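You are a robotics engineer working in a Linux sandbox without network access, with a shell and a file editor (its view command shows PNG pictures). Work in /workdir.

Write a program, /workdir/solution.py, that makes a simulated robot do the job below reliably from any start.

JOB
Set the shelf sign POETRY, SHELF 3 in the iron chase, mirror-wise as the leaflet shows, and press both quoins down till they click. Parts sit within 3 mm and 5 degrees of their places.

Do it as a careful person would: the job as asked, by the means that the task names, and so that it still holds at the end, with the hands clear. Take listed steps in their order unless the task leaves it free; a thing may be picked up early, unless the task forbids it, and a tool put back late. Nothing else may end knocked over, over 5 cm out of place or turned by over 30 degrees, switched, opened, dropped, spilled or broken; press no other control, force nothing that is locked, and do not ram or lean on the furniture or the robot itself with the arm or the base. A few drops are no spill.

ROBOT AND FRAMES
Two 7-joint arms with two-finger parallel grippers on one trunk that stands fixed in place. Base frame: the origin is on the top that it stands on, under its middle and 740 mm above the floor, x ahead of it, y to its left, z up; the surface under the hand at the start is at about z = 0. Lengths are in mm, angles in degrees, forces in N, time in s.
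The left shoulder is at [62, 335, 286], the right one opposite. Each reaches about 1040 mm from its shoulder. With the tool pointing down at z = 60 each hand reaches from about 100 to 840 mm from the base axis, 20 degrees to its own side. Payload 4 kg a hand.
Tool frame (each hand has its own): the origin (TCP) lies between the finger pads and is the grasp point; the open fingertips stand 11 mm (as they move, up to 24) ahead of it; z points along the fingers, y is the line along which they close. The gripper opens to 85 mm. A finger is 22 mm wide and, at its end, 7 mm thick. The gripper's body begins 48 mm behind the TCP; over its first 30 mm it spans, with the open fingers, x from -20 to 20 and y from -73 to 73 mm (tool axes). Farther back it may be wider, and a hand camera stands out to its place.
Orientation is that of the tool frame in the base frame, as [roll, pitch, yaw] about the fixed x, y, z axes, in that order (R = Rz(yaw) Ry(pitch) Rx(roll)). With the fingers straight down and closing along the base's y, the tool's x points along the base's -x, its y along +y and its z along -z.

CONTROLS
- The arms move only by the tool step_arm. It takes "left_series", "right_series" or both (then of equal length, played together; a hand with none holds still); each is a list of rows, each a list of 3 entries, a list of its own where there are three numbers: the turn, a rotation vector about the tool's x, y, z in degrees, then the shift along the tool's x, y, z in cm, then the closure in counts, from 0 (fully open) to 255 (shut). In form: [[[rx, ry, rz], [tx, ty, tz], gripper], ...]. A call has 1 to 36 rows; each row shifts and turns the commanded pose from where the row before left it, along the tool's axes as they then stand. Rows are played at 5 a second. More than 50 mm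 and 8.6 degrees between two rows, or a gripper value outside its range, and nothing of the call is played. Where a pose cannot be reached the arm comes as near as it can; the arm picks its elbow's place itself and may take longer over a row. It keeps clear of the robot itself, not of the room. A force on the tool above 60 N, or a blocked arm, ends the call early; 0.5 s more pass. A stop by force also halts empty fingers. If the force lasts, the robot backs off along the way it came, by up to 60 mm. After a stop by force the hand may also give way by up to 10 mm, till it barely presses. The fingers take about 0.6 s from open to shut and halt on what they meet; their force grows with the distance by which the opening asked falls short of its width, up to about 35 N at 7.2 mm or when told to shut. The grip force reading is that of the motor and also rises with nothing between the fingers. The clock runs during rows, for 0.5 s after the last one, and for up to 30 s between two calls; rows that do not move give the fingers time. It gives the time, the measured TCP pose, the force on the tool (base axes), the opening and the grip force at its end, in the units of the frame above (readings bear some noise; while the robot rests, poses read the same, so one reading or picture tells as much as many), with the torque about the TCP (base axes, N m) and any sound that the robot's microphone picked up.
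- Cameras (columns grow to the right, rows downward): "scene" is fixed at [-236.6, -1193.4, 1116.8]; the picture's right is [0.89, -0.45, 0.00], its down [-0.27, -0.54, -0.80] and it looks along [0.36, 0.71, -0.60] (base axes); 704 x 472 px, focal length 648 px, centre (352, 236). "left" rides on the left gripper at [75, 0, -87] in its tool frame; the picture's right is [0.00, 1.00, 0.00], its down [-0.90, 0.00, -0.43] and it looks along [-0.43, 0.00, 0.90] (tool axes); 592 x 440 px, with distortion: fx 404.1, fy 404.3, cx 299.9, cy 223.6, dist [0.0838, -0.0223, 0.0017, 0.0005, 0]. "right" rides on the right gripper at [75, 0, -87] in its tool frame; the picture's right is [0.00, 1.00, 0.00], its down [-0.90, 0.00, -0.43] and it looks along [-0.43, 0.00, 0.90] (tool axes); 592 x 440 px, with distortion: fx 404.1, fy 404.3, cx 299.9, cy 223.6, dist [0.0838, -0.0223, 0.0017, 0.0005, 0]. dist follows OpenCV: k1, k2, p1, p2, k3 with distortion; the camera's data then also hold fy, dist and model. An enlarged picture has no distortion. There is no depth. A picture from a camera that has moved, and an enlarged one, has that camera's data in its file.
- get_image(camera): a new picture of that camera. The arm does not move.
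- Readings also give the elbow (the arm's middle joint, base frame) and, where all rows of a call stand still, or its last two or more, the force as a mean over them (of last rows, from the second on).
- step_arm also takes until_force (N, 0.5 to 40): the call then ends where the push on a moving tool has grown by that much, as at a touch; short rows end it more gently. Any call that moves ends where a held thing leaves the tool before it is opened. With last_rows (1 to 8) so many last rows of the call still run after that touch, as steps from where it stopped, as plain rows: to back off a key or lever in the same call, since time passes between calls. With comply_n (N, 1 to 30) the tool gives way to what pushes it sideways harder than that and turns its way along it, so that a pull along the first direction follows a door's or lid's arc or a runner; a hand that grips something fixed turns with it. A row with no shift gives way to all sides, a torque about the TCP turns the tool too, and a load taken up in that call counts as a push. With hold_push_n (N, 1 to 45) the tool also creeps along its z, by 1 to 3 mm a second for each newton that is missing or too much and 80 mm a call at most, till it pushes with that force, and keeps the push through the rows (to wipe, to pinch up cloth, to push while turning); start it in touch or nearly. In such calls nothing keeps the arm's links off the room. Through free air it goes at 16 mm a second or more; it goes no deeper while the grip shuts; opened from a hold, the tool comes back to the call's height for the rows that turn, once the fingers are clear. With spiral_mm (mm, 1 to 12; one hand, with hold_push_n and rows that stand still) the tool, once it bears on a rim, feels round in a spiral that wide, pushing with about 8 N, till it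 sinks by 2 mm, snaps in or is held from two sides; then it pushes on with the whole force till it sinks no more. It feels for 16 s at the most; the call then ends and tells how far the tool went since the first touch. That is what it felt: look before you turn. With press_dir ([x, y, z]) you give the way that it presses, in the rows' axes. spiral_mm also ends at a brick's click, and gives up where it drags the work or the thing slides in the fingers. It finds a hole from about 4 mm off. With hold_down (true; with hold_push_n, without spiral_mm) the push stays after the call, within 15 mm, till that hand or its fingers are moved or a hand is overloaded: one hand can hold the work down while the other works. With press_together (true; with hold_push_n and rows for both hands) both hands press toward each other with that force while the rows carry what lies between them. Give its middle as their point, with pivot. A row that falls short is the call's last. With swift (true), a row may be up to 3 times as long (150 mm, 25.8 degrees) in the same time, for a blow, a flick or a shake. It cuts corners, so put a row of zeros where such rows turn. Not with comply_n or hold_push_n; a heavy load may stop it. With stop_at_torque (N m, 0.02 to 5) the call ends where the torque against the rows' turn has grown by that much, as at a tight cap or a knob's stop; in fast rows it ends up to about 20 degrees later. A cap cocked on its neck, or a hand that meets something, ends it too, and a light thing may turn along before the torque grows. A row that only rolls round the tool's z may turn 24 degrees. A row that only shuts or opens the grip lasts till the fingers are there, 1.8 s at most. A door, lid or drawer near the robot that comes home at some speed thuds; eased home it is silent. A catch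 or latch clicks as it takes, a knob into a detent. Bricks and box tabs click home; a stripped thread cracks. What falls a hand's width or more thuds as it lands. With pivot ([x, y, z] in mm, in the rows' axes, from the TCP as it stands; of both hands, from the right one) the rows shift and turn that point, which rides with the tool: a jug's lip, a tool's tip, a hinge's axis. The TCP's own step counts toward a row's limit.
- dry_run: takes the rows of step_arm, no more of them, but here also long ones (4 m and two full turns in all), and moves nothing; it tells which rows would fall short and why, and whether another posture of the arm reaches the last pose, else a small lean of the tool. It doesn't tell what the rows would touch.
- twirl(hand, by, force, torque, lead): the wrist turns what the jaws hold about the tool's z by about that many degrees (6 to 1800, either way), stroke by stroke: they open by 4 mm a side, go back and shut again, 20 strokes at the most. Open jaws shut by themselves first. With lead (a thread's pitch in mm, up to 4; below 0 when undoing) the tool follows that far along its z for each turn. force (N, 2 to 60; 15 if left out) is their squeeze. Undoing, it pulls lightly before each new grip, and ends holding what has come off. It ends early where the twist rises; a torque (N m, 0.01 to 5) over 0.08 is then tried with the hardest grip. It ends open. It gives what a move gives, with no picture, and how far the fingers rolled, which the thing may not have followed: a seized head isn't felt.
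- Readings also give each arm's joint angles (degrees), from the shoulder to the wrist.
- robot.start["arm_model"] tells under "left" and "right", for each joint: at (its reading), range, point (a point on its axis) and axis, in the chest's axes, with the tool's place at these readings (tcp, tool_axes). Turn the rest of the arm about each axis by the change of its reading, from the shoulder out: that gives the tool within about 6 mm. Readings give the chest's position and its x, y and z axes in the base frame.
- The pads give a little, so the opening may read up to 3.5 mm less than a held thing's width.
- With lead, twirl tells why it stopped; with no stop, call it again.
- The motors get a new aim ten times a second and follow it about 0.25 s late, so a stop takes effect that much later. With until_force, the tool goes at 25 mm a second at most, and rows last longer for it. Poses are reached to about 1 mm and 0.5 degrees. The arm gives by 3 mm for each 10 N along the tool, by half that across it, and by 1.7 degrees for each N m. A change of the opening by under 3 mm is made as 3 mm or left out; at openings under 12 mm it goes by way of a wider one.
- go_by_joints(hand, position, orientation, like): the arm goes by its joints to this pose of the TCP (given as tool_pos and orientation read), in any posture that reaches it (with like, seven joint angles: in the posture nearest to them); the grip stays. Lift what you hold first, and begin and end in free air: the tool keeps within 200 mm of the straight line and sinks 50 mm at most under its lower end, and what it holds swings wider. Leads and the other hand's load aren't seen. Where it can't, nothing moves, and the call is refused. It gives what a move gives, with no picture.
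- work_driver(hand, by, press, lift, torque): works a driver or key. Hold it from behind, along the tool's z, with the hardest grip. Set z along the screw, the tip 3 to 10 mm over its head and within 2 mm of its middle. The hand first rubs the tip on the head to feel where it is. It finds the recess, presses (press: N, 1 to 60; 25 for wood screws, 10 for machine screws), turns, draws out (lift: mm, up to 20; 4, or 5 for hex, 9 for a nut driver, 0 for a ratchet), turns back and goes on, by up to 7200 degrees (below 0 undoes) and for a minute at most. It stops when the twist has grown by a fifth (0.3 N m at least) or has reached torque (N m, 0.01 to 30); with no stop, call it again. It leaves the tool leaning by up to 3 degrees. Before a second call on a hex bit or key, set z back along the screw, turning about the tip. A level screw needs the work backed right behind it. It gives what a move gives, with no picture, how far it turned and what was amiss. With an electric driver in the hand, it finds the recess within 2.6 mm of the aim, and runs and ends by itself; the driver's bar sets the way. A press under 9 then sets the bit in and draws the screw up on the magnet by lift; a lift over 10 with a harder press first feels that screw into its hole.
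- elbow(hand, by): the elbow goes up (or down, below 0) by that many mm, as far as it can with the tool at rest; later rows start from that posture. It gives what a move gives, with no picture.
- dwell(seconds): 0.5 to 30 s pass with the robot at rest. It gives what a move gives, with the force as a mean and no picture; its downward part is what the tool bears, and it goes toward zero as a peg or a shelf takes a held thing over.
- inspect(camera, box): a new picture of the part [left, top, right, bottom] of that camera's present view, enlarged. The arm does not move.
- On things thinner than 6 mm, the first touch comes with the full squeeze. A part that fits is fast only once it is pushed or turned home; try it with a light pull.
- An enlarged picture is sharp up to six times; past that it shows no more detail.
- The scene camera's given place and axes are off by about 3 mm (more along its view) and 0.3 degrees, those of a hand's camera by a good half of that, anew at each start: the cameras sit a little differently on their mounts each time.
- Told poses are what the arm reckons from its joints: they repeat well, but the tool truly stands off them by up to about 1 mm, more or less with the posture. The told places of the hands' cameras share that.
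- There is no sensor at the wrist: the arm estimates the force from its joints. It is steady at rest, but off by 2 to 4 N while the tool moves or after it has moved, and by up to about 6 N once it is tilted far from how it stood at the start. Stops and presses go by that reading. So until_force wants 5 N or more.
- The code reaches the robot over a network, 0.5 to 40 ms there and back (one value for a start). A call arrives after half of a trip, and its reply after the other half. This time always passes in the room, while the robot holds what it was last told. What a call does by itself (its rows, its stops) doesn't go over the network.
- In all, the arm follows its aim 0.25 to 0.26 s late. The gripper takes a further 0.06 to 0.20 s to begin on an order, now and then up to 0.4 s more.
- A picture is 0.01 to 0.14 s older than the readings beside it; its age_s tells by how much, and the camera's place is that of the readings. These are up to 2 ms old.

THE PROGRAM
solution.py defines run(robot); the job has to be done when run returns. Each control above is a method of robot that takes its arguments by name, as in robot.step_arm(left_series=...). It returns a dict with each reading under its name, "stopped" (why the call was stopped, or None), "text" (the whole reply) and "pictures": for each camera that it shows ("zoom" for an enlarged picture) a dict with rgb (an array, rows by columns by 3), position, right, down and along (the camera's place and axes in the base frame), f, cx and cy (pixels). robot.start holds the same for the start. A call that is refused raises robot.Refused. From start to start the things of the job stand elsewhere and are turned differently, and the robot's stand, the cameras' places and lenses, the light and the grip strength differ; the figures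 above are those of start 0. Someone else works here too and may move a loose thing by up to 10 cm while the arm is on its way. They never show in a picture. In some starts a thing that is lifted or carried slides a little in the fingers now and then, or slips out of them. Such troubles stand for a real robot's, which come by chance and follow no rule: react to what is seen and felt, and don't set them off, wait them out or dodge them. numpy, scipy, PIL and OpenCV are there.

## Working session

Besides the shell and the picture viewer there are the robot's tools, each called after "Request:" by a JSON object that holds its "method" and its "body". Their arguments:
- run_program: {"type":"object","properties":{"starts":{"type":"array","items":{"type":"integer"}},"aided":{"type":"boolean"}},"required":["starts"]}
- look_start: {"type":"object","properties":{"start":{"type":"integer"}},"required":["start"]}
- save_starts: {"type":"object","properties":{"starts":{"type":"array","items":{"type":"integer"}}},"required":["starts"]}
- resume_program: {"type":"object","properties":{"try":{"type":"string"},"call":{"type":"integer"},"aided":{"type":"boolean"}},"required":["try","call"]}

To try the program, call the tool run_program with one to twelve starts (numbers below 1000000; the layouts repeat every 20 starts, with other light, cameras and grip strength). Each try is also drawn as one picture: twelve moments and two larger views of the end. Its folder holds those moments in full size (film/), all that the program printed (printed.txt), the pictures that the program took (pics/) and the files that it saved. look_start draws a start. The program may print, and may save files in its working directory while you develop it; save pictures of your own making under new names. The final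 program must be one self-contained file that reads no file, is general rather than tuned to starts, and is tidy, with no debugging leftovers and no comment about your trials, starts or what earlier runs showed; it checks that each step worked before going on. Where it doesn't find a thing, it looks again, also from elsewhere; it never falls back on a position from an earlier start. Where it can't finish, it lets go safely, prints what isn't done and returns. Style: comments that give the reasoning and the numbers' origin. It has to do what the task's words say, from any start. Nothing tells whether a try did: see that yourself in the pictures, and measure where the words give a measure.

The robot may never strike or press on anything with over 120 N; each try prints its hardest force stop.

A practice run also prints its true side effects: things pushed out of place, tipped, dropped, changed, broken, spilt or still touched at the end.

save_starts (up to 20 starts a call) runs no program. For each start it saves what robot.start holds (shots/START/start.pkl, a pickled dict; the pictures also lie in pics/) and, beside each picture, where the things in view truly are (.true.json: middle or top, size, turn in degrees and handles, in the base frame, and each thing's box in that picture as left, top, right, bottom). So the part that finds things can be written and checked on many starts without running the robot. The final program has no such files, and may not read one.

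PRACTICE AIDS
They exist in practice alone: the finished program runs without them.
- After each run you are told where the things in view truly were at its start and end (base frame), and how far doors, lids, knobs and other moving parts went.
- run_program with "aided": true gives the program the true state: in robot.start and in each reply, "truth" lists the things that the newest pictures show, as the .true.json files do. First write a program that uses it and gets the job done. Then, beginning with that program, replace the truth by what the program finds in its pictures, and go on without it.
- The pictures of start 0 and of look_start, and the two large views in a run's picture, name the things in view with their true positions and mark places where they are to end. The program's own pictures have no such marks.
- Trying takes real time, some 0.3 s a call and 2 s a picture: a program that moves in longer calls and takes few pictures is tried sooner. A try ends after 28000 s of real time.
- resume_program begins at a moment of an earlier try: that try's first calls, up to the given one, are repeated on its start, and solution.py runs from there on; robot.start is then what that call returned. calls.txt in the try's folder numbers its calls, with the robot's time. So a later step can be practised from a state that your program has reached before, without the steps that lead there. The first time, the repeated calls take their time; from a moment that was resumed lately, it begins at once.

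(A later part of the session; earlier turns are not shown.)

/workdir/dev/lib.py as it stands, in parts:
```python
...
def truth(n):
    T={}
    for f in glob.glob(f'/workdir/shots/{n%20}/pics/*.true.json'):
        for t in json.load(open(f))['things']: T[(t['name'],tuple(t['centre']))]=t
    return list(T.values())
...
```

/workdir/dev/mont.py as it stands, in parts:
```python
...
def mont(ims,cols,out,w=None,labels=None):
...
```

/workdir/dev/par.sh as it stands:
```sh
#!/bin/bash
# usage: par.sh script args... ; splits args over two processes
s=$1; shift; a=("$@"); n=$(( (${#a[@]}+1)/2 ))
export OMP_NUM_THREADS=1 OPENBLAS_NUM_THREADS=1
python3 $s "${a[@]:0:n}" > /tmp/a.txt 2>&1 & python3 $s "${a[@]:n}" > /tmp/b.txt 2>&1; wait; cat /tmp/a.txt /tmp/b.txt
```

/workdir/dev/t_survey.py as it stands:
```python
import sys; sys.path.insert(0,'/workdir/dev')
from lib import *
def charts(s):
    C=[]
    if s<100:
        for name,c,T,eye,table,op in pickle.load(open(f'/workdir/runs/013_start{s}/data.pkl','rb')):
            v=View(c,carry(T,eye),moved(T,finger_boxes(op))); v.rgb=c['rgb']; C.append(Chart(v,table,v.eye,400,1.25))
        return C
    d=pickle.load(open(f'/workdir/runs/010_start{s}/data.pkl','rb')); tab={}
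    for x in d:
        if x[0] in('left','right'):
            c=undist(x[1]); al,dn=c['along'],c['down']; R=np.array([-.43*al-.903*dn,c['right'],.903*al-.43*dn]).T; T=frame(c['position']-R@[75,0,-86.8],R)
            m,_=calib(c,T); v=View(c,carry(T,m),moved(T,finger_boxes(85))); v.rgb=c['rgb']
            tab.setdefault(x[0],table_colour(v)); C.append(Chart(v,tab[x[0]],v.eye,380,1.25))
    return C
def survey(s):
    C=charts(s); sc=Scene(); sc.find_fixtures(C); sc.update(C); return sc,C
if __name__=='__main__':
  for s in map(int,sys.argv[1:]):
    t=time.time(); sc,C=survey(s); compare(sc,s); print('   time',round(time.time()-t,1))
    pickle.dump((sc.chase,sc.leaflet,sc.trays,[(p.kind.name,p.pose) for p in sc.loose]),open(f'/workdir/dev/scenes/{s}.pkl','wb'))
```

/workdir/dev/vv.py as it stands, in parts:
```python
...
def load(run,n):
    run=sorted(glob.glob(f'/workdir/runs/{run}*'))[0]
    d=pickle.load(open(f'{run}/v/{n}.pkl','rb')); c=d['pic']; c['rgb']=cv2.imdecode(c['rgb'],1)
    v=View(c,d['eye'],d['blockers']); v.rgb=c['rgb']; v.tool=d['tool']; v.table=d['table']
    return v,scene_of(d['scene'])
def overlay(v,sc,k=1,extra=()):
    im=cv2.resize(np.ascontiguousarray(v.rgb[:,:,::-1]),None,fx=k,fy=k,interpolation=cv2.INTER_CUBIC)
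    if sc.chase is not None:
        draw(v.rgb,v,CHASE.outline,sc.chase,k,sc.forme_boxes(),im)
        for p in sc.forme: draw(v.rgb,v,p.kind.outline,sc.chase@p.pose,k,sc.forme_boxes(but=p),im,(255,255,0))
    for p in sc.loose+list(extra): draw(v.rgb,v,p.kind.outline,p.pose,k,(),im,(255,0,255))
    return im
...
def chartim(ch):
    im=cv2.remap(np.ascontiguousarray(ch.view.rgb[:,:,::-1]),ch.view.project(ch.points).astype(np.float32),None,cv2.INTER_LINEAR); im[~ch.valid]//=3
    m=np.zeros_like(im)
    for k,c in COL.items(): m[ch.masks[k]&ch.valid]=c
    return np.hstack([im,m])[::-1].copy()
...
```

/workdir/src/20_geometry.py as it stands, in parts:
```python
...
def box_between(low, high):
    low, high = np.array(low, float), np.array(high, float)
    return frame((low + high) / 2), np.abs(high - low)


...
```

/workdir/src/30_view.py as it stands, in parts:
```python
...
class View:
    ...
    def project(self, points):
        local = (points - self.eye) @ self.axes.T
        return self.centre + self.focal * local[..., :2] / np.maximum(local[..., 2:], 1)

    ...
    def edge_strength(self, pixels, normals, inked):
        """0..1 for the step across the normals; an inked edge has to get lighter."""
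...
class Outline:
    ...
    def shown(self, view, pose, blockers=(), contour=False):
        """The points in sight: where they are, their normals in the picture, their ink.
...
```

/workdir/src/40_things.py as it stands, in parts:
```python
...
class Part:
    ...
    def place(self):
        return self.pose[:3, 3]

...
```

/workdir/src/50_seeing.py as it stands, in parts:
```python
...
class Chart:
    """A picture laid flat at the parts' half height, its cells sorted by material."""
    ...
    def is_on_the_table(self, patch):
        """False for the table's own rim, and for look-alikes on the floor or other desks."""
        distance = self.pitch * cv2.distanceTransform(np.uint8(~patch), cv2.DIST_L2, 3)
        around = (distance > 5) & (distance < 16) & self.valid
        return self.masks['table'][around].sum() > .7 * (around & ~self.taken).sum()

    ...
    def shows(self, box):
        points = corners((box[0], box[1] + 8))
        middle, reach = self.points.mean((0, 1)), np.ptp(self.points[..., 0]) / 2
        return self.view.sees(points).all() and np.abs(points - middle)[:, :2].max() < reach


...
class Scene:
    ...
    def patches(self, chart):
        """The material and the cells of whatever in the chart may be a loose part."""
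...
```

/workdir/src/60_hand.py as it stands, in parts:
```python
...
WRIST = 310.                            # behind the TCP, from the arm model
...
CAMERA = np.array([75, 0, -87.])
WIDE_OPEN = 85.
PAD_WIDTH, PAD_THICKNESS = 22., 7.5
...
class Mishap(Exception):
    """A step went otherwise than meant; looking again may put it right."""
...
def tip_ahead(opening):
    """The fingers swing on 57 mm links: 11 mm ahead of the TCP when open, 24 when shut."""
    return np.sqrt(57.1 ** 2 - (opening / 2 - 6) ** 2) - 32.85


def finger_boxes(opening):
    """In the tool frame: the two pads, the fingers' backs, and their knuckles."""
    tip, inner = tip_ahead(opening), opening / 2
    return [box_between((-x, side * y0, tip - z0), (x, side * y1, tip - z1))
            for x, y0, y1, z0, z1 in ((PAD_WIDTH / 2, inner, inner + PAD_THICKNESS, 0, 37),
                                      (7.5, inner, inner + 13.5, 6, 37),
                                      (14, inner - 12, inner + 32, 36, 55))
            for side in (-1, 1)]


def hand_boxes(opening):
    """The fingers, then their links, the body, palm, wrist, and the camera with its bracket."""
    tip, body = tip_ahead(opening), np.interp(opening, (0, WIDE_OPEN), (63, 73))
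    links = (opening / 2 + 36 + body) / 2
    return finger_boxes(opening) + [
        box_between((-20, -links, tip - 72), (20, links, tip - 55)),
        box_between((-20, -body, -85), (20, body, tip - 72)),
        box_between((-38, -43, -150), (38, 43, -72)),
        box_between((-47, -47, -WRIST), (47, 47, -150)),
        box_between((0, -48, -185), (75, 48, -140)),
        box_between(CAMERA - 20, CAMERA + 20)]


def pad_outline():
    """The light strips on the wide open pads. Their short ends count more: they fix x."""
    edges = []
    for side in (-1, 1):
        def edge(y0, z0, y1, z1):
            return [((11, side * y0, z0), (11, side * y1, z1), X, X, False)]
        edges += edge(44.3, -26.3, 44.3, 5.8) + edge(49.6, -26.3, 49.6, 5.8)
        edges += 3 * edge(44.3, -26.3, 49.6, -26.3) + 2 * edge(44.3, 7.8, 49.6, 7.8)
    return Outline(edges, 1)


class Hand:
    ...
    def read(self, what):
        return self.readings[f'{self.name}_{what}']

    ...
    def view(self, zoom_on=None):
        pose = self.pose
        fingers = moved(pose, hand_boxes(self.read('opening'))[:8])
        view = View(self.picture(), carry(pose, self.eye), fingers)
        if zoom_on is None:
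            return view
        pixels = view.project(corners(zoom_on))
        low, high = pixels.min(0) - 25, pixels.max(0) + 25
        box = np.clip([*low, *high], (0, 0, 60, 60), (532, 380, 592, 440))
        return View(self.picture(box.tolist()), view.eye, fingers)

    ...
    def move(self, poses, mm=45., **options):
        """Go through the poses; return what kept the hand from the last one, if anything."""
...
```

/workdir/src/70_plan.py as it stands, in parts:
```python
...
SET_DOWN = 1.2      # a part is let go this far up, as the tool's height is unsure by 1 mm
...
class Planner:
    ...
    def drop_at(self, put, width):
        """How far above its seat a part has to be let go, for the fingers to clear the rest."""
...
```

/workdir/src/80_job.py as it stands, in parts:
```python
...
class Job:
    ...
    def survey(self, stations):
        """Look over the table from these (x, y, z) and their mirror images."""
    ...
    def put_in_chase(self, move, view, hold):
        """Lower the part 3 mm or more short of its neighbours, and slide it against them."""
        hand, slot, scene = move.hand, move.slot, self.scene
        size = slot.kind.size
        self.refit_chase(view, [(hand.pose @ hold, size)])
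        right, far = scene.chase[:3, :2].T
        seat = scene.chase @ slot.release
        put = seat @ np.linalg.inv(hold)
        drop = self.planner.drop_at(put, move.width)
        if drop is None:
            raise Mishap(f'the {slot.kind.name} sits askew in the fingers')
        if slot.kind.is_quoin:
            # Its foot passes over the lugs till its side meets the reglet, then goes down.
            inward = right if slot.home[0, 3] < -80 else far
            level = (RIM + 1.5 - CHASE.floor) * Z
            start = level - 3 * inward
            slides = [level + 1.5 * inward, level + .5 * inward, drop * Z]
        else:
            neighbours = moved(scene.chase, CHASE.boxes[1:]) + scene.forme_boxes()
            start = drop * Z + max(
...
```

```bash
cd /workdir; cut -c1-330 runs/015_start0/log.txt | head -60; python3 dev/vv.py 015 10 11 12 14 15 16
```

```text
 survey v8 chase (364.8 128.9 0.0)h-90.1 trays 2 quad(347,-337) R(392,-202) N(390,375) short(279,-74) E(276,361) A(458,489) T(249,216) red q(240,57) Y(472,-233) word (486,237) long (487,103) F(347,596) 3(509,-304) P(201,-149) L(200,279) H(534,328) blue (188,386) long (539,168) quad(152,168) O(149,112) S(593,-138) E(617,403)
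== 0 quad call 20 t 28.3 real 33
 exam v9 quad (347.8 -337.4 8.5)h156.4 -> ['quad(346.9 -337.6 8.5)h156.6*'] gone []
 pick v10 right (353.3 -340.3 34.7)(-23.4 0.0) -> (403.2 47.2 39.9)(89.9 0.0) slot op 34.1 w34.0 err (-0.5 -0.2 0.3) fit 0.69(0.6 0.5)1.4
   hold v11 0.67 d (2.3 0.0 -2.9) (0.0 -1.7 -0.0)
   chase v11 0.79(0.3 1.6)0.3
   put part (-0.2 -0.0 2.1) tool (403.9 48.0 41.1) aim- (2.0 -2.9 -1.0) F [-3.0, 2.1, 2.7]
   chase v12 0.79(-0.2 -0.2)0.1
   forme qu(0.2 -0.0 0.3) amiss []
== 1 P call 40 t 65.2 real 57
 exam v13 P (201.6 -149.2 11.5)h-120.8 -> ['P(201.2 -149.6 11.5)h-121.0*'] gone []
 pick v14 left (202.3 -147.8 36.5)(239.0 0.0) -> (403.8 60.8 41.7)(-89.7 0.0) slot op 34.1 w34.0 err (-0.2 0.0 0.3) fit 0.76(0.2 0.0)0.1
   hold v15 0.74 d (0.1 0.0 -0.9) (-0.0 0.4 -0.0)
   chase v15 0.78(0.7 -0.8)0.3
   put part (-0.5 -0.0 0.2) tool (404.3 60.0 40.9) aim- (1.8 -3.3 1.0) F [-4.5, 4.9, 1.5]
   chase v16 0.79(-0.3 -0.4)0.1
   forme qu(-0.3 -0.0 0.6) P(-0.8 0.2 0.0) amiss []
== 2 O call 61 t 91.0 real 76
 exam v17 O (149.5 112.2 11.5)h-86.9 -> ['O(149.4 113.5 11.5)h92.9*'] gone []
 pick v18 right (149.4 114.0 36.5)(92.9 0.0) -> (404.0 81.2 41.7)(90.0 0.0) slot op 34.1 w34.0 err (-0.3 -0.0 -0.3) fit 0.72(0.1 -0.4)0.1
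   hold v19 0.75 d (0.9 0.0 -1.6) (0.0 1.1 0.0)
   chase v19 0.80(-0.2 1.5)0.3
  !! put_in_chase #75 v19 Mishap the O sits askew in the fingers
 survey v27 chase (365.2 129.4 0.0)h-90.1 trays 2 R(391,-202) N(390,375) L(396,136) short(279,-74) E(276,361) A(459,489) T(249,216) red q(240,57) Y(472,-233) word (485,237) long (488,103) F(348,596) 3(509,-303) L(201,278) H(534,328) long (539,167) blue (188,386) quad(152,168) S(593,-138) E(617,402)
 exam v28 L (396.2 136.1 15.5)h94.7 -> ['L(396.7 134.6 15.5)h91.4*'] gone []
 exam v29 L (201.2 278.8 11.5)h-16.9 -> ['L(201.9 279.1 11.5)h-17.2*'] gone []
 survey v37 chase (365.8 129.1 0.0)h-90.1 trays 2 L(201,279) L(396,134) Y(472,-232) A(458,490) long (488,103) N(390,376) word (485,238) R(391,-201) 3(509,-303) H(534,329) long (539,168) S(593,-138) short(279,-75) E(276,362) F(347,597) T(249,216) E(616,403) red q(241,58) blue (188,387)
 exam v38 L (396.4 134.1 15.5)h93.8 -> ['L(396.7 134.5 15.5)h91.5*'] gone []
 survey v46 chase (365.7 128.4 0.0)h-90.1 trays 2 L(201,279) short(279,-75) red q(241,59) E(276,362) T(249,216) L(372,125) L(398,133) N(390,376) R(392,-202) blue (188,387) quad(152,167) F(347,596) Y(472,-232) long (487,103) word (485,237) 3(509,-303) H(534,328) long (539,167)
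 exam v47 L (372.7 125.4 15.5)h-177.1 -> ['L(383.0 116.0 15.5)h-88.2*'] gone ['L']
  !! find #142 v47 Stuck the O is nowhere to be seen
```

View /workdir/view/a.png

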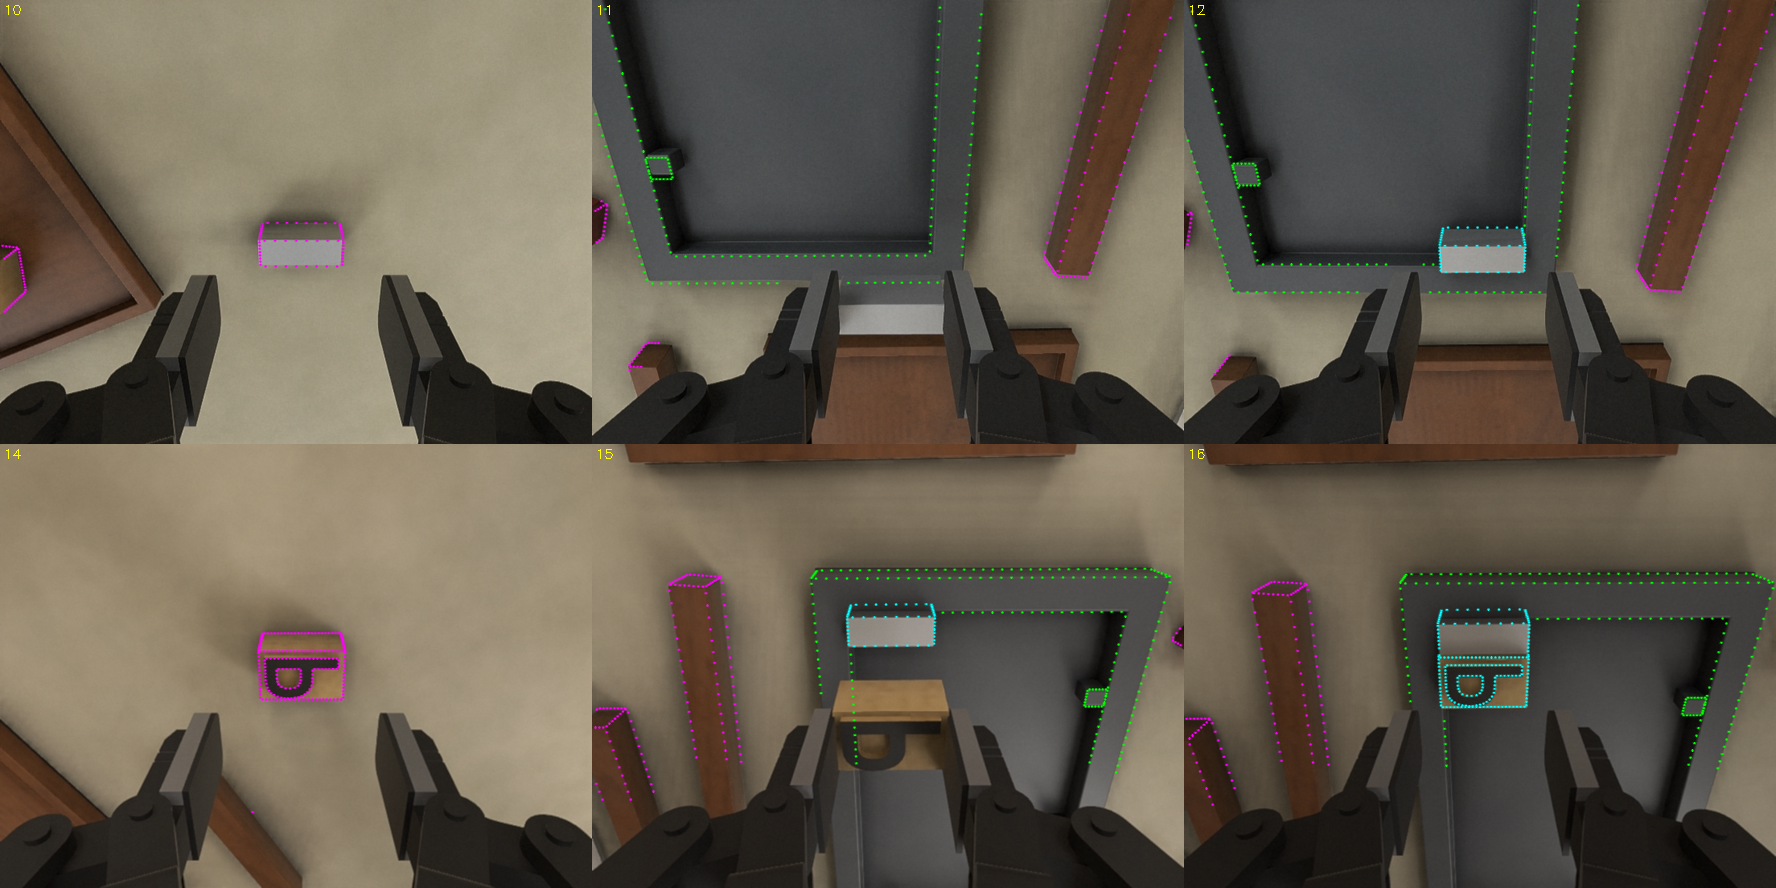

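```bash
cd /workdir; cat > dev/t5.py <<'E'
from vv import *
ims=[]
for n,p in((28,(396,136,15)),(47,(372,125,15))):
    v,sc=load('015',n); ch=Chart(v,v.table,np.array(p),140,.7); ims+=[overlay(v,sc),chartim(ch)]
    for m,b in sc.patches(ch): print(m,ch.points[b].mean(0),b.sum()*.49,ch.is_on_the_table(b))
mont(ims,2,'/workdir/view/a.png')
E
python3 dev/t5.py
```

```text
wood [390.03 123.86  10.  ] 1036.35 False
wood [392.04 124.83  10.  ] 1042.72 False
```

View /workdir/view/a.png

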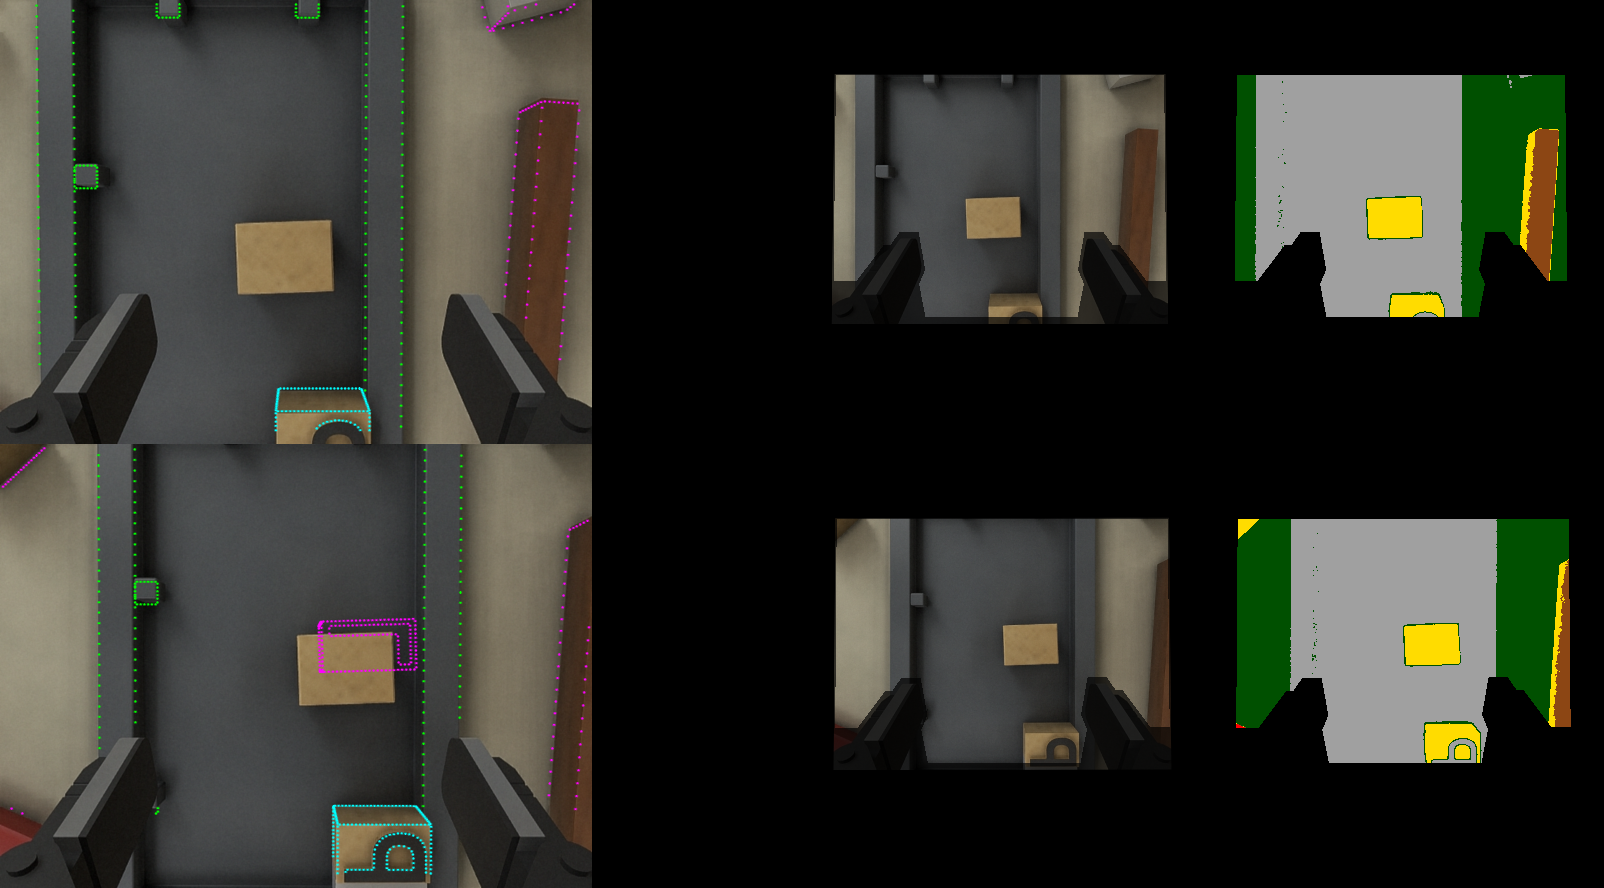

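```bash
cd /workdir; python3 - <<'E'
s=open('src/60_hand.py').read()
old=s[s.index("def finger_boxes("):s.index("def pad_outline():")]
new='''def finger_boxes(opening):
    """In the tool frame: the two pads, then the fingers' backs, knuckles and links."""
    tip, inner = tip_ahead(opening), opening / 2
    links = np.interp(opening, (0, WIDE_OPEN), (50, 33))
    return [box_between((-x, side * inner, tip - start), (x, side * (inner + thick), tip - end))
            for x, thick, start, end in ((PAD_WIDTH / 2, PAD_THICKNESS, 0, 37), (7.5, 13.5, 6, 37),
                                         (14, 32, 36, 55), (20, links, 55, 72))
            for side in (-1, 1)]


def hand_boxes(opening):
    """The fingers, then the body, palm, wrist, and the camera with its bracket."""
    body = np.interp(opening, (0, WIDE_OPEN), (63, 73))
    return finger_boxes(opening) + [
        box_between((-20, -body, -85), (20, body, tip_ahead(opening) - 72)),
        box_between((-38, -43, -150), (38, 43, -72)),
        box_between((-47, -47, -WRIST), (47, 47, -150)),
        box_between((0, -48, -185), (75, 48, -140)),
        box_between(CAMERA - 20, CAMERA + 20)]


'''
s=s.replace(old,new)
s=s.replace("hand_boxes(self.read('opening'))[:8]","finger_boxes(self.read('opening'))")
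open('src/60_hand.py','w').write(s)

s=open('src/80_job.py').read()
s=s.replace('''        drop = self.planner.drop_at(put, move.width)
        if drop is None:
            raise Mishap(f'the {slot.kind.name} sits askew in the fingers')
''','''        drop = max(SET_DOWN, move.put[2, 3] - put[2, 3])
''')
open('src/80_job.py','w').write(s)
E
python3 dev/build.py dev/tail.py; cat > dev/t6.py <<'E'
from t_survey import *
import lib
R=[]
for s in map(int,sys.argv[1:]):
    sc,C=survey(s); T=truth(s)
    for p in sc.loose:
        if p.kind.is_letter:
            ch=min((c for c in C if c.shows(p.box)),key=lambda c:np.linalg.norm((c.view.eye-p.place)[:2]),default=None)
            if ch is None: print(s,p.kind.name,p.place,'not shown'); continue
            v=ch.view; pts,n,ink=p.kind.outline.shown(v,p.pose,contour=True); e=v.edge_strength(v.project(pts)[:,None],n,ink)[:,0]
            R.append((e[~ink].mean(),e[ink].mean(),s,p.kind.name,p.place.round()))
R.sort(key=lambda r:r[0]); print([(round(float(a),2),round(float(b),2),s,n,p[:2].tolist()) for a,b,s,n,p in R[:8]],np.median([r[0] for r in R]))
R.sort(key=lambda r:r[1]); print([(round(float(a),2),round(float(b),2),s,n,p[:2].tolist()) for a,b,s,n,p in R[:8]],np.median([r[1] for r in R]))
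E
dev/par.sh dev/t6.py 2 6 7 8 12 13 14 15 16 17 18 19
```

```text
1636 lines
[(0.58, 0.4, 6, 'L', [58.0, -105.0]), (0.72, 0.79, 7, 'P', [364.0, -378.0]), (0.73, 0.76, 7, '3', [447.0, -375.0]), (0.73, 0.72, 12, 'R', [517.0, -122.0]), (0.73, 0.78, 6, 'O', [478.0, -426.0]), (0.73, 0.75, 13, 'E', [557.0, 343.0]), (0.73, 0.73, 2, 'E', [524.0, 203.0]), (0.74, 0.79, 8, 'E', [541.0, 319.0])] 0.7847130994689974
[(0.58, 0.4, 6, 'L', [58.0, -105.0]), (0.87, 0.58, 6, 'E', [381.0, 355.0]), (0.88, 0.59, 6, 'N', [362.0, 300.0]), (0.89, 0.62, 12, 'N', [390.0, 227.0]), (0.86, 0.63, 2, 'N', [392.0, 326.0]), (0.9, 0.63, 13, 'N', [391.0, 278.0]), (0.79, 0.64, 6, 'F', [165.0, 72.0]), (0.89, 0.66, 7, 'N', [341.0, 326.0])] 0.7497950406208839
[(0.71, 0.74, 15, 'P', [426.0, -513.0]), (0.71, 0.69, 17, 'E', [225.0, 187.0]), (0.72, 0.77, 14, 'P', [504.0, -299.0]), (0.72, 0.74, 18, 'E', [599.0, 240.0]), (0.73, 0.79, 15, 'O', [517.0, -191.0]), (0.73, 0.73, 17, 'P', [307.0, -502.0]), (0.73, 0.7, 19, 'E', [311.0, 337.0]), (0.74, 0.77, 19, 'E', [531.0, 243.0])] 0.7798136290662707
[(0.85, 0.54, 15, 'N', [381.0, 217.0]), (0.88, 0.57, 17, 'N', [345.0, 232.0]), (0.89, 0.57, 18, 'N', [343.0, 227.0]), (0.9, 0.6, 17, 'A', [415.0, 344.0]), (0.78, 0.6, 15, 'E', [158.0, 145.0]), (0.89, 0.6, 19, 'N', [392.0, 277.0]), (0.77, 0.62, 17, 'L', [349.0, 126.0]), (0.92, 0.62, 18, 'A', [411.0, 341.0])] 0.7392572828086799
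```

Request:
{"method": "run_program", "body": {"starts": [0,12]}}

```text
start 0: the program ran to its end; ended at 503 s after 406 calls; force stops 0; side effects: none; picture: runs/016_start0/film.png
truly, at the start (base frame, mm): iron chase middle [365.0, 130.0, 8.0], turned -90.0 degrees; narrow quad middle [153.0, 169.0, 9.0], turned 36.0 degrees; letter p block middle [201.0, -149.0, 12.0], turned -122.0 degrees; letter o block middle [149.0, 113.0, 12.0], turned 93.0 degrees; letter e block middle [616.0, 404.0, 12.0], turned 86.0 degrees; letter t block middle [249.0, 217.0, 12.0], turned -47.0 degrees; letter r block middle [391.0, -201.0, 18.0], turned 149.0 degrees; letter y block middle [472.0, -232.0, 18.0], turned 132.0 degrees; narrow quad middle [347.0, -337.0, 9.0], turned 157.0 degrees; long reglet middle [487.0, 105.0, 9.0], turned -94.0 degrees; letter s block middle [592.0, -138.0, 12.0], turned -76.0 degrees; letter h block middle [534.0, 329.0, 12.0], turned -173.0 degrees; letter e block middle [276.0, 362.0, 12.0], turned 168.0 degrees; letter l block middle [201.0, 279.0, 12.0], turned -17.0 degrees; letter f block middle [348.0, 597.0, 12.0], turned -57.0 degrees; word space block middle [485.0, 238.0, 9.0], turned -165.0 degrees
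truly, at the end (base frame, mm): iron chase middle [365.0, 130.0, 8.0], turned -90.0 degrees; narrow quad middle [404.0, 41.0, 13.0], turned 90.0 degrees; letter p block middle [404.0, 58.0, 16.0], turned -90.0 degrees; letter o block middle [404.0, 81.0, 16.0], turned -90.0 degrees; letter e block middle [404.0, 104.0, 16.0], turned -90.0 degrees; letter t block middle [404.0, 124.0, 16.0], turned -90.0 degrees; letter r block middle [404.0, 147.0, 16.0], turned -90.0 degrees; letter y block middle [404.0, 171.0, 16.0], turned -90.0 degrees; narrow quad middle [404.0, 190.0, 13.0], turned -90.0 degrees; long reglet middle [376.0, 115.0, 14.0], turned 90.0 degrees; letter s block middle [347.0, 48.0, 16.0], turned -89.0 degrees; letter h block middle [347.0, 75.0, 16.0], turned -90.0 degrees; letter e block middle [388.0, 331.0, 16.0], turned 1.0 degrees; letter l block middle [201.0, 279.0, 12.0], turned -17.0 degrees; letter f block middle [348.0, 597.0, 12.0], turned -57.0 degrees; word space block middle [485.0, 238.0, 9.0], turned -165.0 degrees
the right hand stopped: stopped in row 1 (right hand): the held thing left the tool; the commanded pose is now the measured one; looking again
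the right hand stopped: it fell short; looking again
the left hand stopped: stopped in row 8 (left hand): the held thing left the tool; the commanded pose is now the measured one; looking again
the right hand stopped: it fell short; looking again
the right hand stopped: it fell short; looking again
the right hand stopped: it fell short; looking again
the right hand stopped: it fell short; looking again
the left hand stopped: it fell short; looking again
the left hand stopped: it fell short; looking again
the left hand stopped: it fell short; looking again
the left hand stopped: it fell short; looking again
the left hand stopped: it fell short; looking again
the left hand stopped: it fell short; looking again
the left hand stopped: it fell short; looking again
the left hand stopped: it fell short; looking again
the left hand stopped: it fell short; looking again
the left hand stopped: it fell short; looking again
the left hand stopped: it fell short; looking again
the left hand stopped: it fell short; looking again
the left hand stopped: it fell short; looking again
the left hand stopped: it fell short; looking again
Not done: the E would not go in.

start 12: the program ran to its end; ended at 212 s after 158 calls; force stops 0; side effects: none; picture: runs/016_start12/film.png
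truly, at the start (base frame, mm): iron chase middle [365.0, -20.0, 8.0], turned -90.0 degrees; narrow quad middle [532.0, 132.0, 9.0], turned 164.0 degrees; letter p block middle [527.0, -190.0, 12.0], turned -41.0 degrees; letter o block middle [420.0, -246.0, 18.0], turned 167.0 degrees; letter e block middle [214.0, 184.0, 12.0], turned -170.0 degrees; letter t block middle [504.0, -440.0, 12.0], turned 144.0 degrees; letter r block middle [516.0, -124.0, 12.0], turned 100.0 degrees; letter y block middle [472.0, -364.0, 18.0], turned 57.0 degrees; narrow quad middle [403.0, -198.0, 15.0], turned -13.0 degrees; long reglet middle [162.0, 86.0, 9.0], turned -26.0 degrees; letter s block middle [392.0, -331.0, 18.0], turned 82.0 degrees; letter h block middle [270.0, 398.0, 12.0], turned -64.0 degrees; letter e block middle [307.0, 128.0, 12.0], turned 79.0 degrees; letter l block middle [442.0, 282.0, 18.0], turned -5.0 degrees; letter f block middle [478.0, 16.0, 12.0], turned 104.0 degrees; word space block middle [225.0, -39.0, 9.0], turned -3.0 degrees
truly, at the end (base frame, mm): iron chase middle [365.0, -20.0, 8.0], turned -90.0 degrees; narrow quad middle [404.0, -108.0, 13.0], turned -90.0 degrees; letter p block middle [405.0, -85.0, 23.0], turned -91.0 degrees; letter o block middle [420.0, -246.0, 18.0], turned 167.0 degrees; letter e block middle [214.0, 184.0, 12.0], turned -170.0 degrees; letter t block middle [504.0, -440.0, 12.0], turned 144.0 degrees; letter r block middle [516.0, -124.0, 12.0], turned 100.0 degrees; letter y block middle [472.0, -364.0, 18.0], turned 57.0 degrees; narrow quad middle [377.0, -85.0, 10.0], turned 105.0 degrees; long reglet middle [162.0, 86.0, 9.0], turned -26.0 degrees; letter s block middle [392.0, -331.0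, 18.0], turned 82.0 degrees; letter h block middle [270.0, 398.0, 12.0], turned -64.0 degrees; letter e block middle [307.0, 128.0, 12.0], turned 79.0 degrees; letter l block middle [442.0, 282.0, 18.0], turned -5.0 degrees; letter f block middle [478.0, 16.0, 12.0], turned 104.0 degrees; word space block middle [225.0, -39.0, 9.0], turned -3.0 degrees
the right hand stopped: it fell short; looking again
the right hand stopped: stopped in row 1 (right hand): the force on the tool changed by as much as was asked; the commanded pose now lies on the row's line, as far along as the tool got; looking again
the P is not where it was; looking again
the P is not where it was; looking again
the P is not where it was; looking again
the P is not where it was; looking again
the P is not where it was; looking again
the P is not where it was; looking again
Not done: the P would not go in.
```

```bash
cd /workdir; wc -l src/*; cat src/10_head* src/20_geometry* src/30_view*
```

```text
   16 src/10_head.py
   83 src/20_geometry.py
  161 src/30_view.py
  144 src/40_things.py
  348 src/50_seeing.py
  229 src/60_hand.py
  230 src/70_plan.py
  342 src/80_job.py
 1553 total
"""Set POETRY / SHELF 3 in the iron chase, mirror-wise, and lock it with the quoins.

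The hand cameras survey the table. Each part is then looked at closely, picked up,
measured in the fingers, lowered a little short of its place, slid home against the
wall and its neighbour, and checked. A part that lies the wrong way up, or where the
grip for setting can't get at it, is first rolled over or moved to a free spot.
Lengths are in mm, angles in degrees, forces in N.
"""

import itertools

import cv2
import numpy as np
from scipy.ndimage import maximum_filter1d
from scipy.spatial import ConvexHull
from scipy.spatial.transform import Rotation


# ---------------------------------------------------------------------------
# Geometry. A frame is a 4 x 4 matrix; a box is (frame of its middle, size).
# ---------------------------------------------------------------------------

X, Y, Z = np.eye(3)


def spin(axis, degrees):
    return Rotation.from_rotvec(np.asarray(axis, float) * degrees, degrees=True).as_matrix()


def frame(place=(0, 0, 0), axes=np.eye(3)):
    result = np.eye(4)
    result[:3, :3], result[:3, 3] = axes, place
    return result


def shifted(pose, by):
    """The pose moved by a vector of the frame that it is given in."""
    return frame(by) @ pose


def carry(pose, points):
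    return np.asarray(points, float) @ pose[:3, :3].T + pose[:3, 3]


def angle_between(a, b):
    return np.degrees(Rotation.from_matrix(a[:3, :3].T @ b[:3, :3]).magnitude())


def heading(vector):
    return np.degrees(np.arctan2(vector[1], vector[0]))


def wrapped(degrees):
    return (degrees + 180) % 360 - 180


def box_between(low, high):
    low, high = np.array(low, float), np.array(high, float)
    return frame((low + high) / 2), np.abs(high - low)


def moved(pose, boxes):
    return [(pose @ middle, size) for middle, size in boxes]


def corners(box):
    return carry(box[0], np.array(list(itertools.product((-.5, .5), repeat=3))) * box[1])


def clearance(first, second, enough=40.):
    """The least gap between two sets of boxes (separating axes; < 0 is overlap)."""
    if not first or not second:
        return enough
    (pose_a, size_a), (pose_b, size_b) = (map(np.array, zip(*s)) for s in (first, second))
    apart = pose_a[:, None, :3, 3] - pose_b[None, :, :3, 3]
    radii = (np.linalg.norm(size_a, axis=1)[:, None] + np.linalg.norm(size_b, axis=1)) / 2
    i, j = np.nonzero(np.linalg.norm(apart, axis=2) - radii < enough)
    if not len(i):
        return enough
    a, b = (pose[k, :3, :3].transpose(0, 2, 1) for pose, k in ((pose_a, i), (pose_b, j)))
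    axes = np.concatenate([a, b, np.cross(a[:, :, None], b[:, None]).reshape(-1, 9, 3)], 1)
    length = np.linalg.norm(axes, axis=2)
    gap = np.abs(axes @ apart[i, j, :, None])
    for own, size in ((a, size_a[i]), (b, size_b[j])):
        gap -= np.abs(axes @ own.transpose(0, 2, 1)) @ size[:, :, None] / 2
    gap = np.where(length > 1e-3, gap[..., 0] / np.maximum(length, 1e-3), -np.inf)
    return min(enough, gap.max(1).min())


def behind(boxes, eye, points, margin=0.):
    """Which points the boxes, grown by the margin, hide from the eye."""
    hidden = np.zeros(points.shape[:-1], bool)
    for pose, size in boxes:
        start = (eye - pose[:3, 3]) @ pose[:3, :3]
        ray = (points - eye) @ pose[:3, :3] + 1e-9
        one, other = ((side * (size / 2 + margin) - start) / ray for side in (-1, 1))
        enter, leave = np.minimum(one, other).max(-1), np.maximum(one, other).min(-1)
        hidden |= (enter < leave) & (enter < 1) & (leave > 0)
    return hidden


# ---------------------------------------------------------------------------
# Pictures, and fitting a model's edges to them
# ---------------------------------------------------------------------------

EDGE_STEP = .03     # slope per pixel that scores 0.5; grain makes about a fifth of it


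class View:
    """One undistorted picture, with the camera's place and what blocks its sight."""

    def __init__(self, picture, eye, blockers=()):
        self.eye, self.blockers = np.array(eye, float), list(blockers)
        self.axes = np.array([picture['right'], picture['down'], picture['along']], float)
        self.focal = picture['f']
        self.centre = np.array([picture['cx'], picture['cy']]) - .5
        # Logarithms turn light and exposure into offsets, so that the two colour
        # ratios show the material and hardly the shadows. The 8 tames dark grain.
        smooth = cv2.GaussianBlur(np.asarray(picture['rgb'], np.float32), (0, 0), .9)
        red, green, blue = cv2.split(np.log(smooth + 8))
        self.colour = cv2.merge([red - green, green - blue, green])
        # A step in the ratios counts double: shadows make steps in brightness only.
        weighted = self.colour * np.float32([2, 2, 1])
        self.slopes = [cv2.Sobel(weighted, cv2.CV_32F, 1 - k, k, scale=1 / 8) for k in (0, 1)]

    def project(self, points):
        local = (points - self.eye) @ self.axes.T
        return self.centre + self.focal * local[..., :2] / np.maximum(local[..., 2:], 1)

    def sees(self, points, blockers=(), margin=1.):
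        pixels = self.project(points)
        inside = (pixels > 2) & (pixels < np.array(self.colour.shape[1::-1]) - 3)
        return inside.all(-1) & ~behind(self.blockers + list(blockers), self.eye, points, margin)

    @staticmethod
    def sample(image, pixels):
        return cv2.remap(image, pixels.astype(np.float32), None, cv2.INTER_LINEAR,
                         borderMode=cv2.BORDER_REPLICATE)

    def colour_at(self, points):
        return self.sample(self.colour, self.project(points))

    def edge_strength(self, pixels, normals, inked):
        """0..1 for the step across the normals; an inked edge has to get lighter."""
        across = sum(self.sample(slope, pixels) * normals[:, None, k, None]
                     for k, slope in enumerate(self.slopes))
        step = np.where(inked[:, None], np.maximum(across[..., 2], 0) / 2,
                        np.linalg.norm(across, axis=2))
        return step / (step + EDGE_STEP)


class Outline:
    """Points along a model's edges, each with the normals of the two faces there."""

    def __init__(self, edges, spacing, least=1):
        rows = []
        for start, end, face, other_face, inked in edges:
            start, end = np.array(start, float), np.array(end, float)
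            length = np.linalg.norm(end - start)
            count = max(1 if inked else least, round(length / spacing))
            rows += [(start + (end - start) * (k + .5) / count, (end - start) / length,
                      (face, other_face), inked) for k in range(count)]
        self.points, self.along, self.faces, self.inked = map(np.array, zip(*rows))

    def shown(self, view, pose, blockers=(), contour=False):
        """The points in sight: where they are, their normals in the picture, their ink.

        With contour, only the ink's edges and those against the background count.
        """
        points = carry(pose, self.points)
        sight = (view.eye - points) @ pose[:3, :3]
        sight /= np.linalg.norm(sight, axis=1, keepdims=True)
        facing = (self.faces @ sight[:, :, None])[..., 0] > .03
        keep = facing.any(1) & view.sees(points, blockers)
        if contour:
            keep &= self.inked | ~facing.all(1)
        points = points[keep]
        along = view.project(points + self.along[keep] @ pose[:3, :3].T) - view.project(points)
        along /= np.linalg.norm(along, axis=1, keepdims=True) + 1e-9
        return points, along[:, ::-1] * (-1, 1), self.inked[keep]

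    def contour_score(self, view, pose, blockers=()):
        """How well the contour fits. Unlike inner edges it shows in any light."""
        points, normals, inked = self.shown(view, pose, blockers, contour=True)
        if len(points) < 8:
            return 0.
        return view.edge_strength(view.project(points)[:, None], normals, inked).mean()


def ring(points, z, face=Z, inked=False):
    """The edges of a closed polygon at height z."""
    return [((*a, z), (*b, z), face, face, inked)
            for a, b in zip(points, [*points[1:], points[0]])]


def rectangle(width, length):
    return [(x * width / 2, y * length / 2) for x, y in ((-1, -1), (1, -1), (1, 1), (-1, 1))]


def solid_edges(vertices):
    """The edges of the convex solid with these corners."""
    hull = ConvexHull(vertices)
    normals = hull.equations[:, :3]
    return [(*vertices[np.intersect1d(hull.simplices[i], hull.simplices[j])],
             normals[i], normals[j], False)
            for i, neighbours in enumerate(hull.neighbors) for j in neighbours
            if i < j and normals[i] @ normals[j] < .999]


def on_table(mm, degrees):
    """The freedoms of a thing at rest: (is it a turn, axis, how far to search)."""
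    return [(False, X, mm), (False, Y, mm), (True, Z, degrees)]


def fit(views, outline, pose, freedoms, blockers=(), rounds=4):
    """The pose near this one that lays the outline on edges, and its score (0..1).

    Each round reads the edge strength along every point's normal once and then
    scores a whole grid of poses by table look-up. The readings are widened to the
    grid's pitch, so that no edge is stepped over; the next grid is a third as wide.
    """
    def nudge(amounts):
        result = pose.copy()
        for (turns, axis, _), amount in zip(freedoms, amounts):
            if turns:
                result[:3, :3] = spin(axis, amount) @ result[:3, :3]
            else:
                result[:3, 3] += axis * amount
        return result

    reach = np.array([freedom[2] for freedom in freedoms], float)
    grid = np.array(list(itertools.product(np.linspace(-1, 1, 9), repeat=len(reach))))
    score = 0.
    for _ in range(rounds):
        total, count = np.zeros(len(grid)), 0
        probes = [nudge(amounts) @ np.linalg.inv(pose) for amounts in np.diag(reach) / 10]
        for view in views:
            points, normals, inked = outline.shown(view, pose, blockers)
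            if len(points) < 8:
                continue
            pixels = view.project(points)
            rates = np.array([((view.project(carry(probe, points)) - pixels) * normals).sum(1)
                              for probe in probes]) * 10
            widest = np.abs(rates).sum(0)
            pitch = np.clip(widest.max() / 60, .1, 1)
            half = int(widest.max() / pitch) + 2
            offsets = np.arange(-half, half + 1) * pitch
            strength = view.edge_strength(pixels[:, None] + offsets[:, None] * normals[:, None],
                                          normals, inked)
            strength = maximum_filter1d(strength, 2 * int(widest.mean() / 10 / pitch) + 1)
            columns = np.rint(grid @ rates / pitch).astype(int) + half
            total += strength[np.arange(len(points)), columns].sum(1)
            count += len(points)
        if not count:
            return pose, 0.
        # The slight pull to the middle leaves alone what the edges in sight don't fix.
        best = np.argmax(total / count - .004 * (grid ** 2).sum(1) * reach[0] / freedoms[0][2])
        pose, score = nudge(grid[best] * reach), total[best] / count
        reach /= 3
    return pose, score
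```

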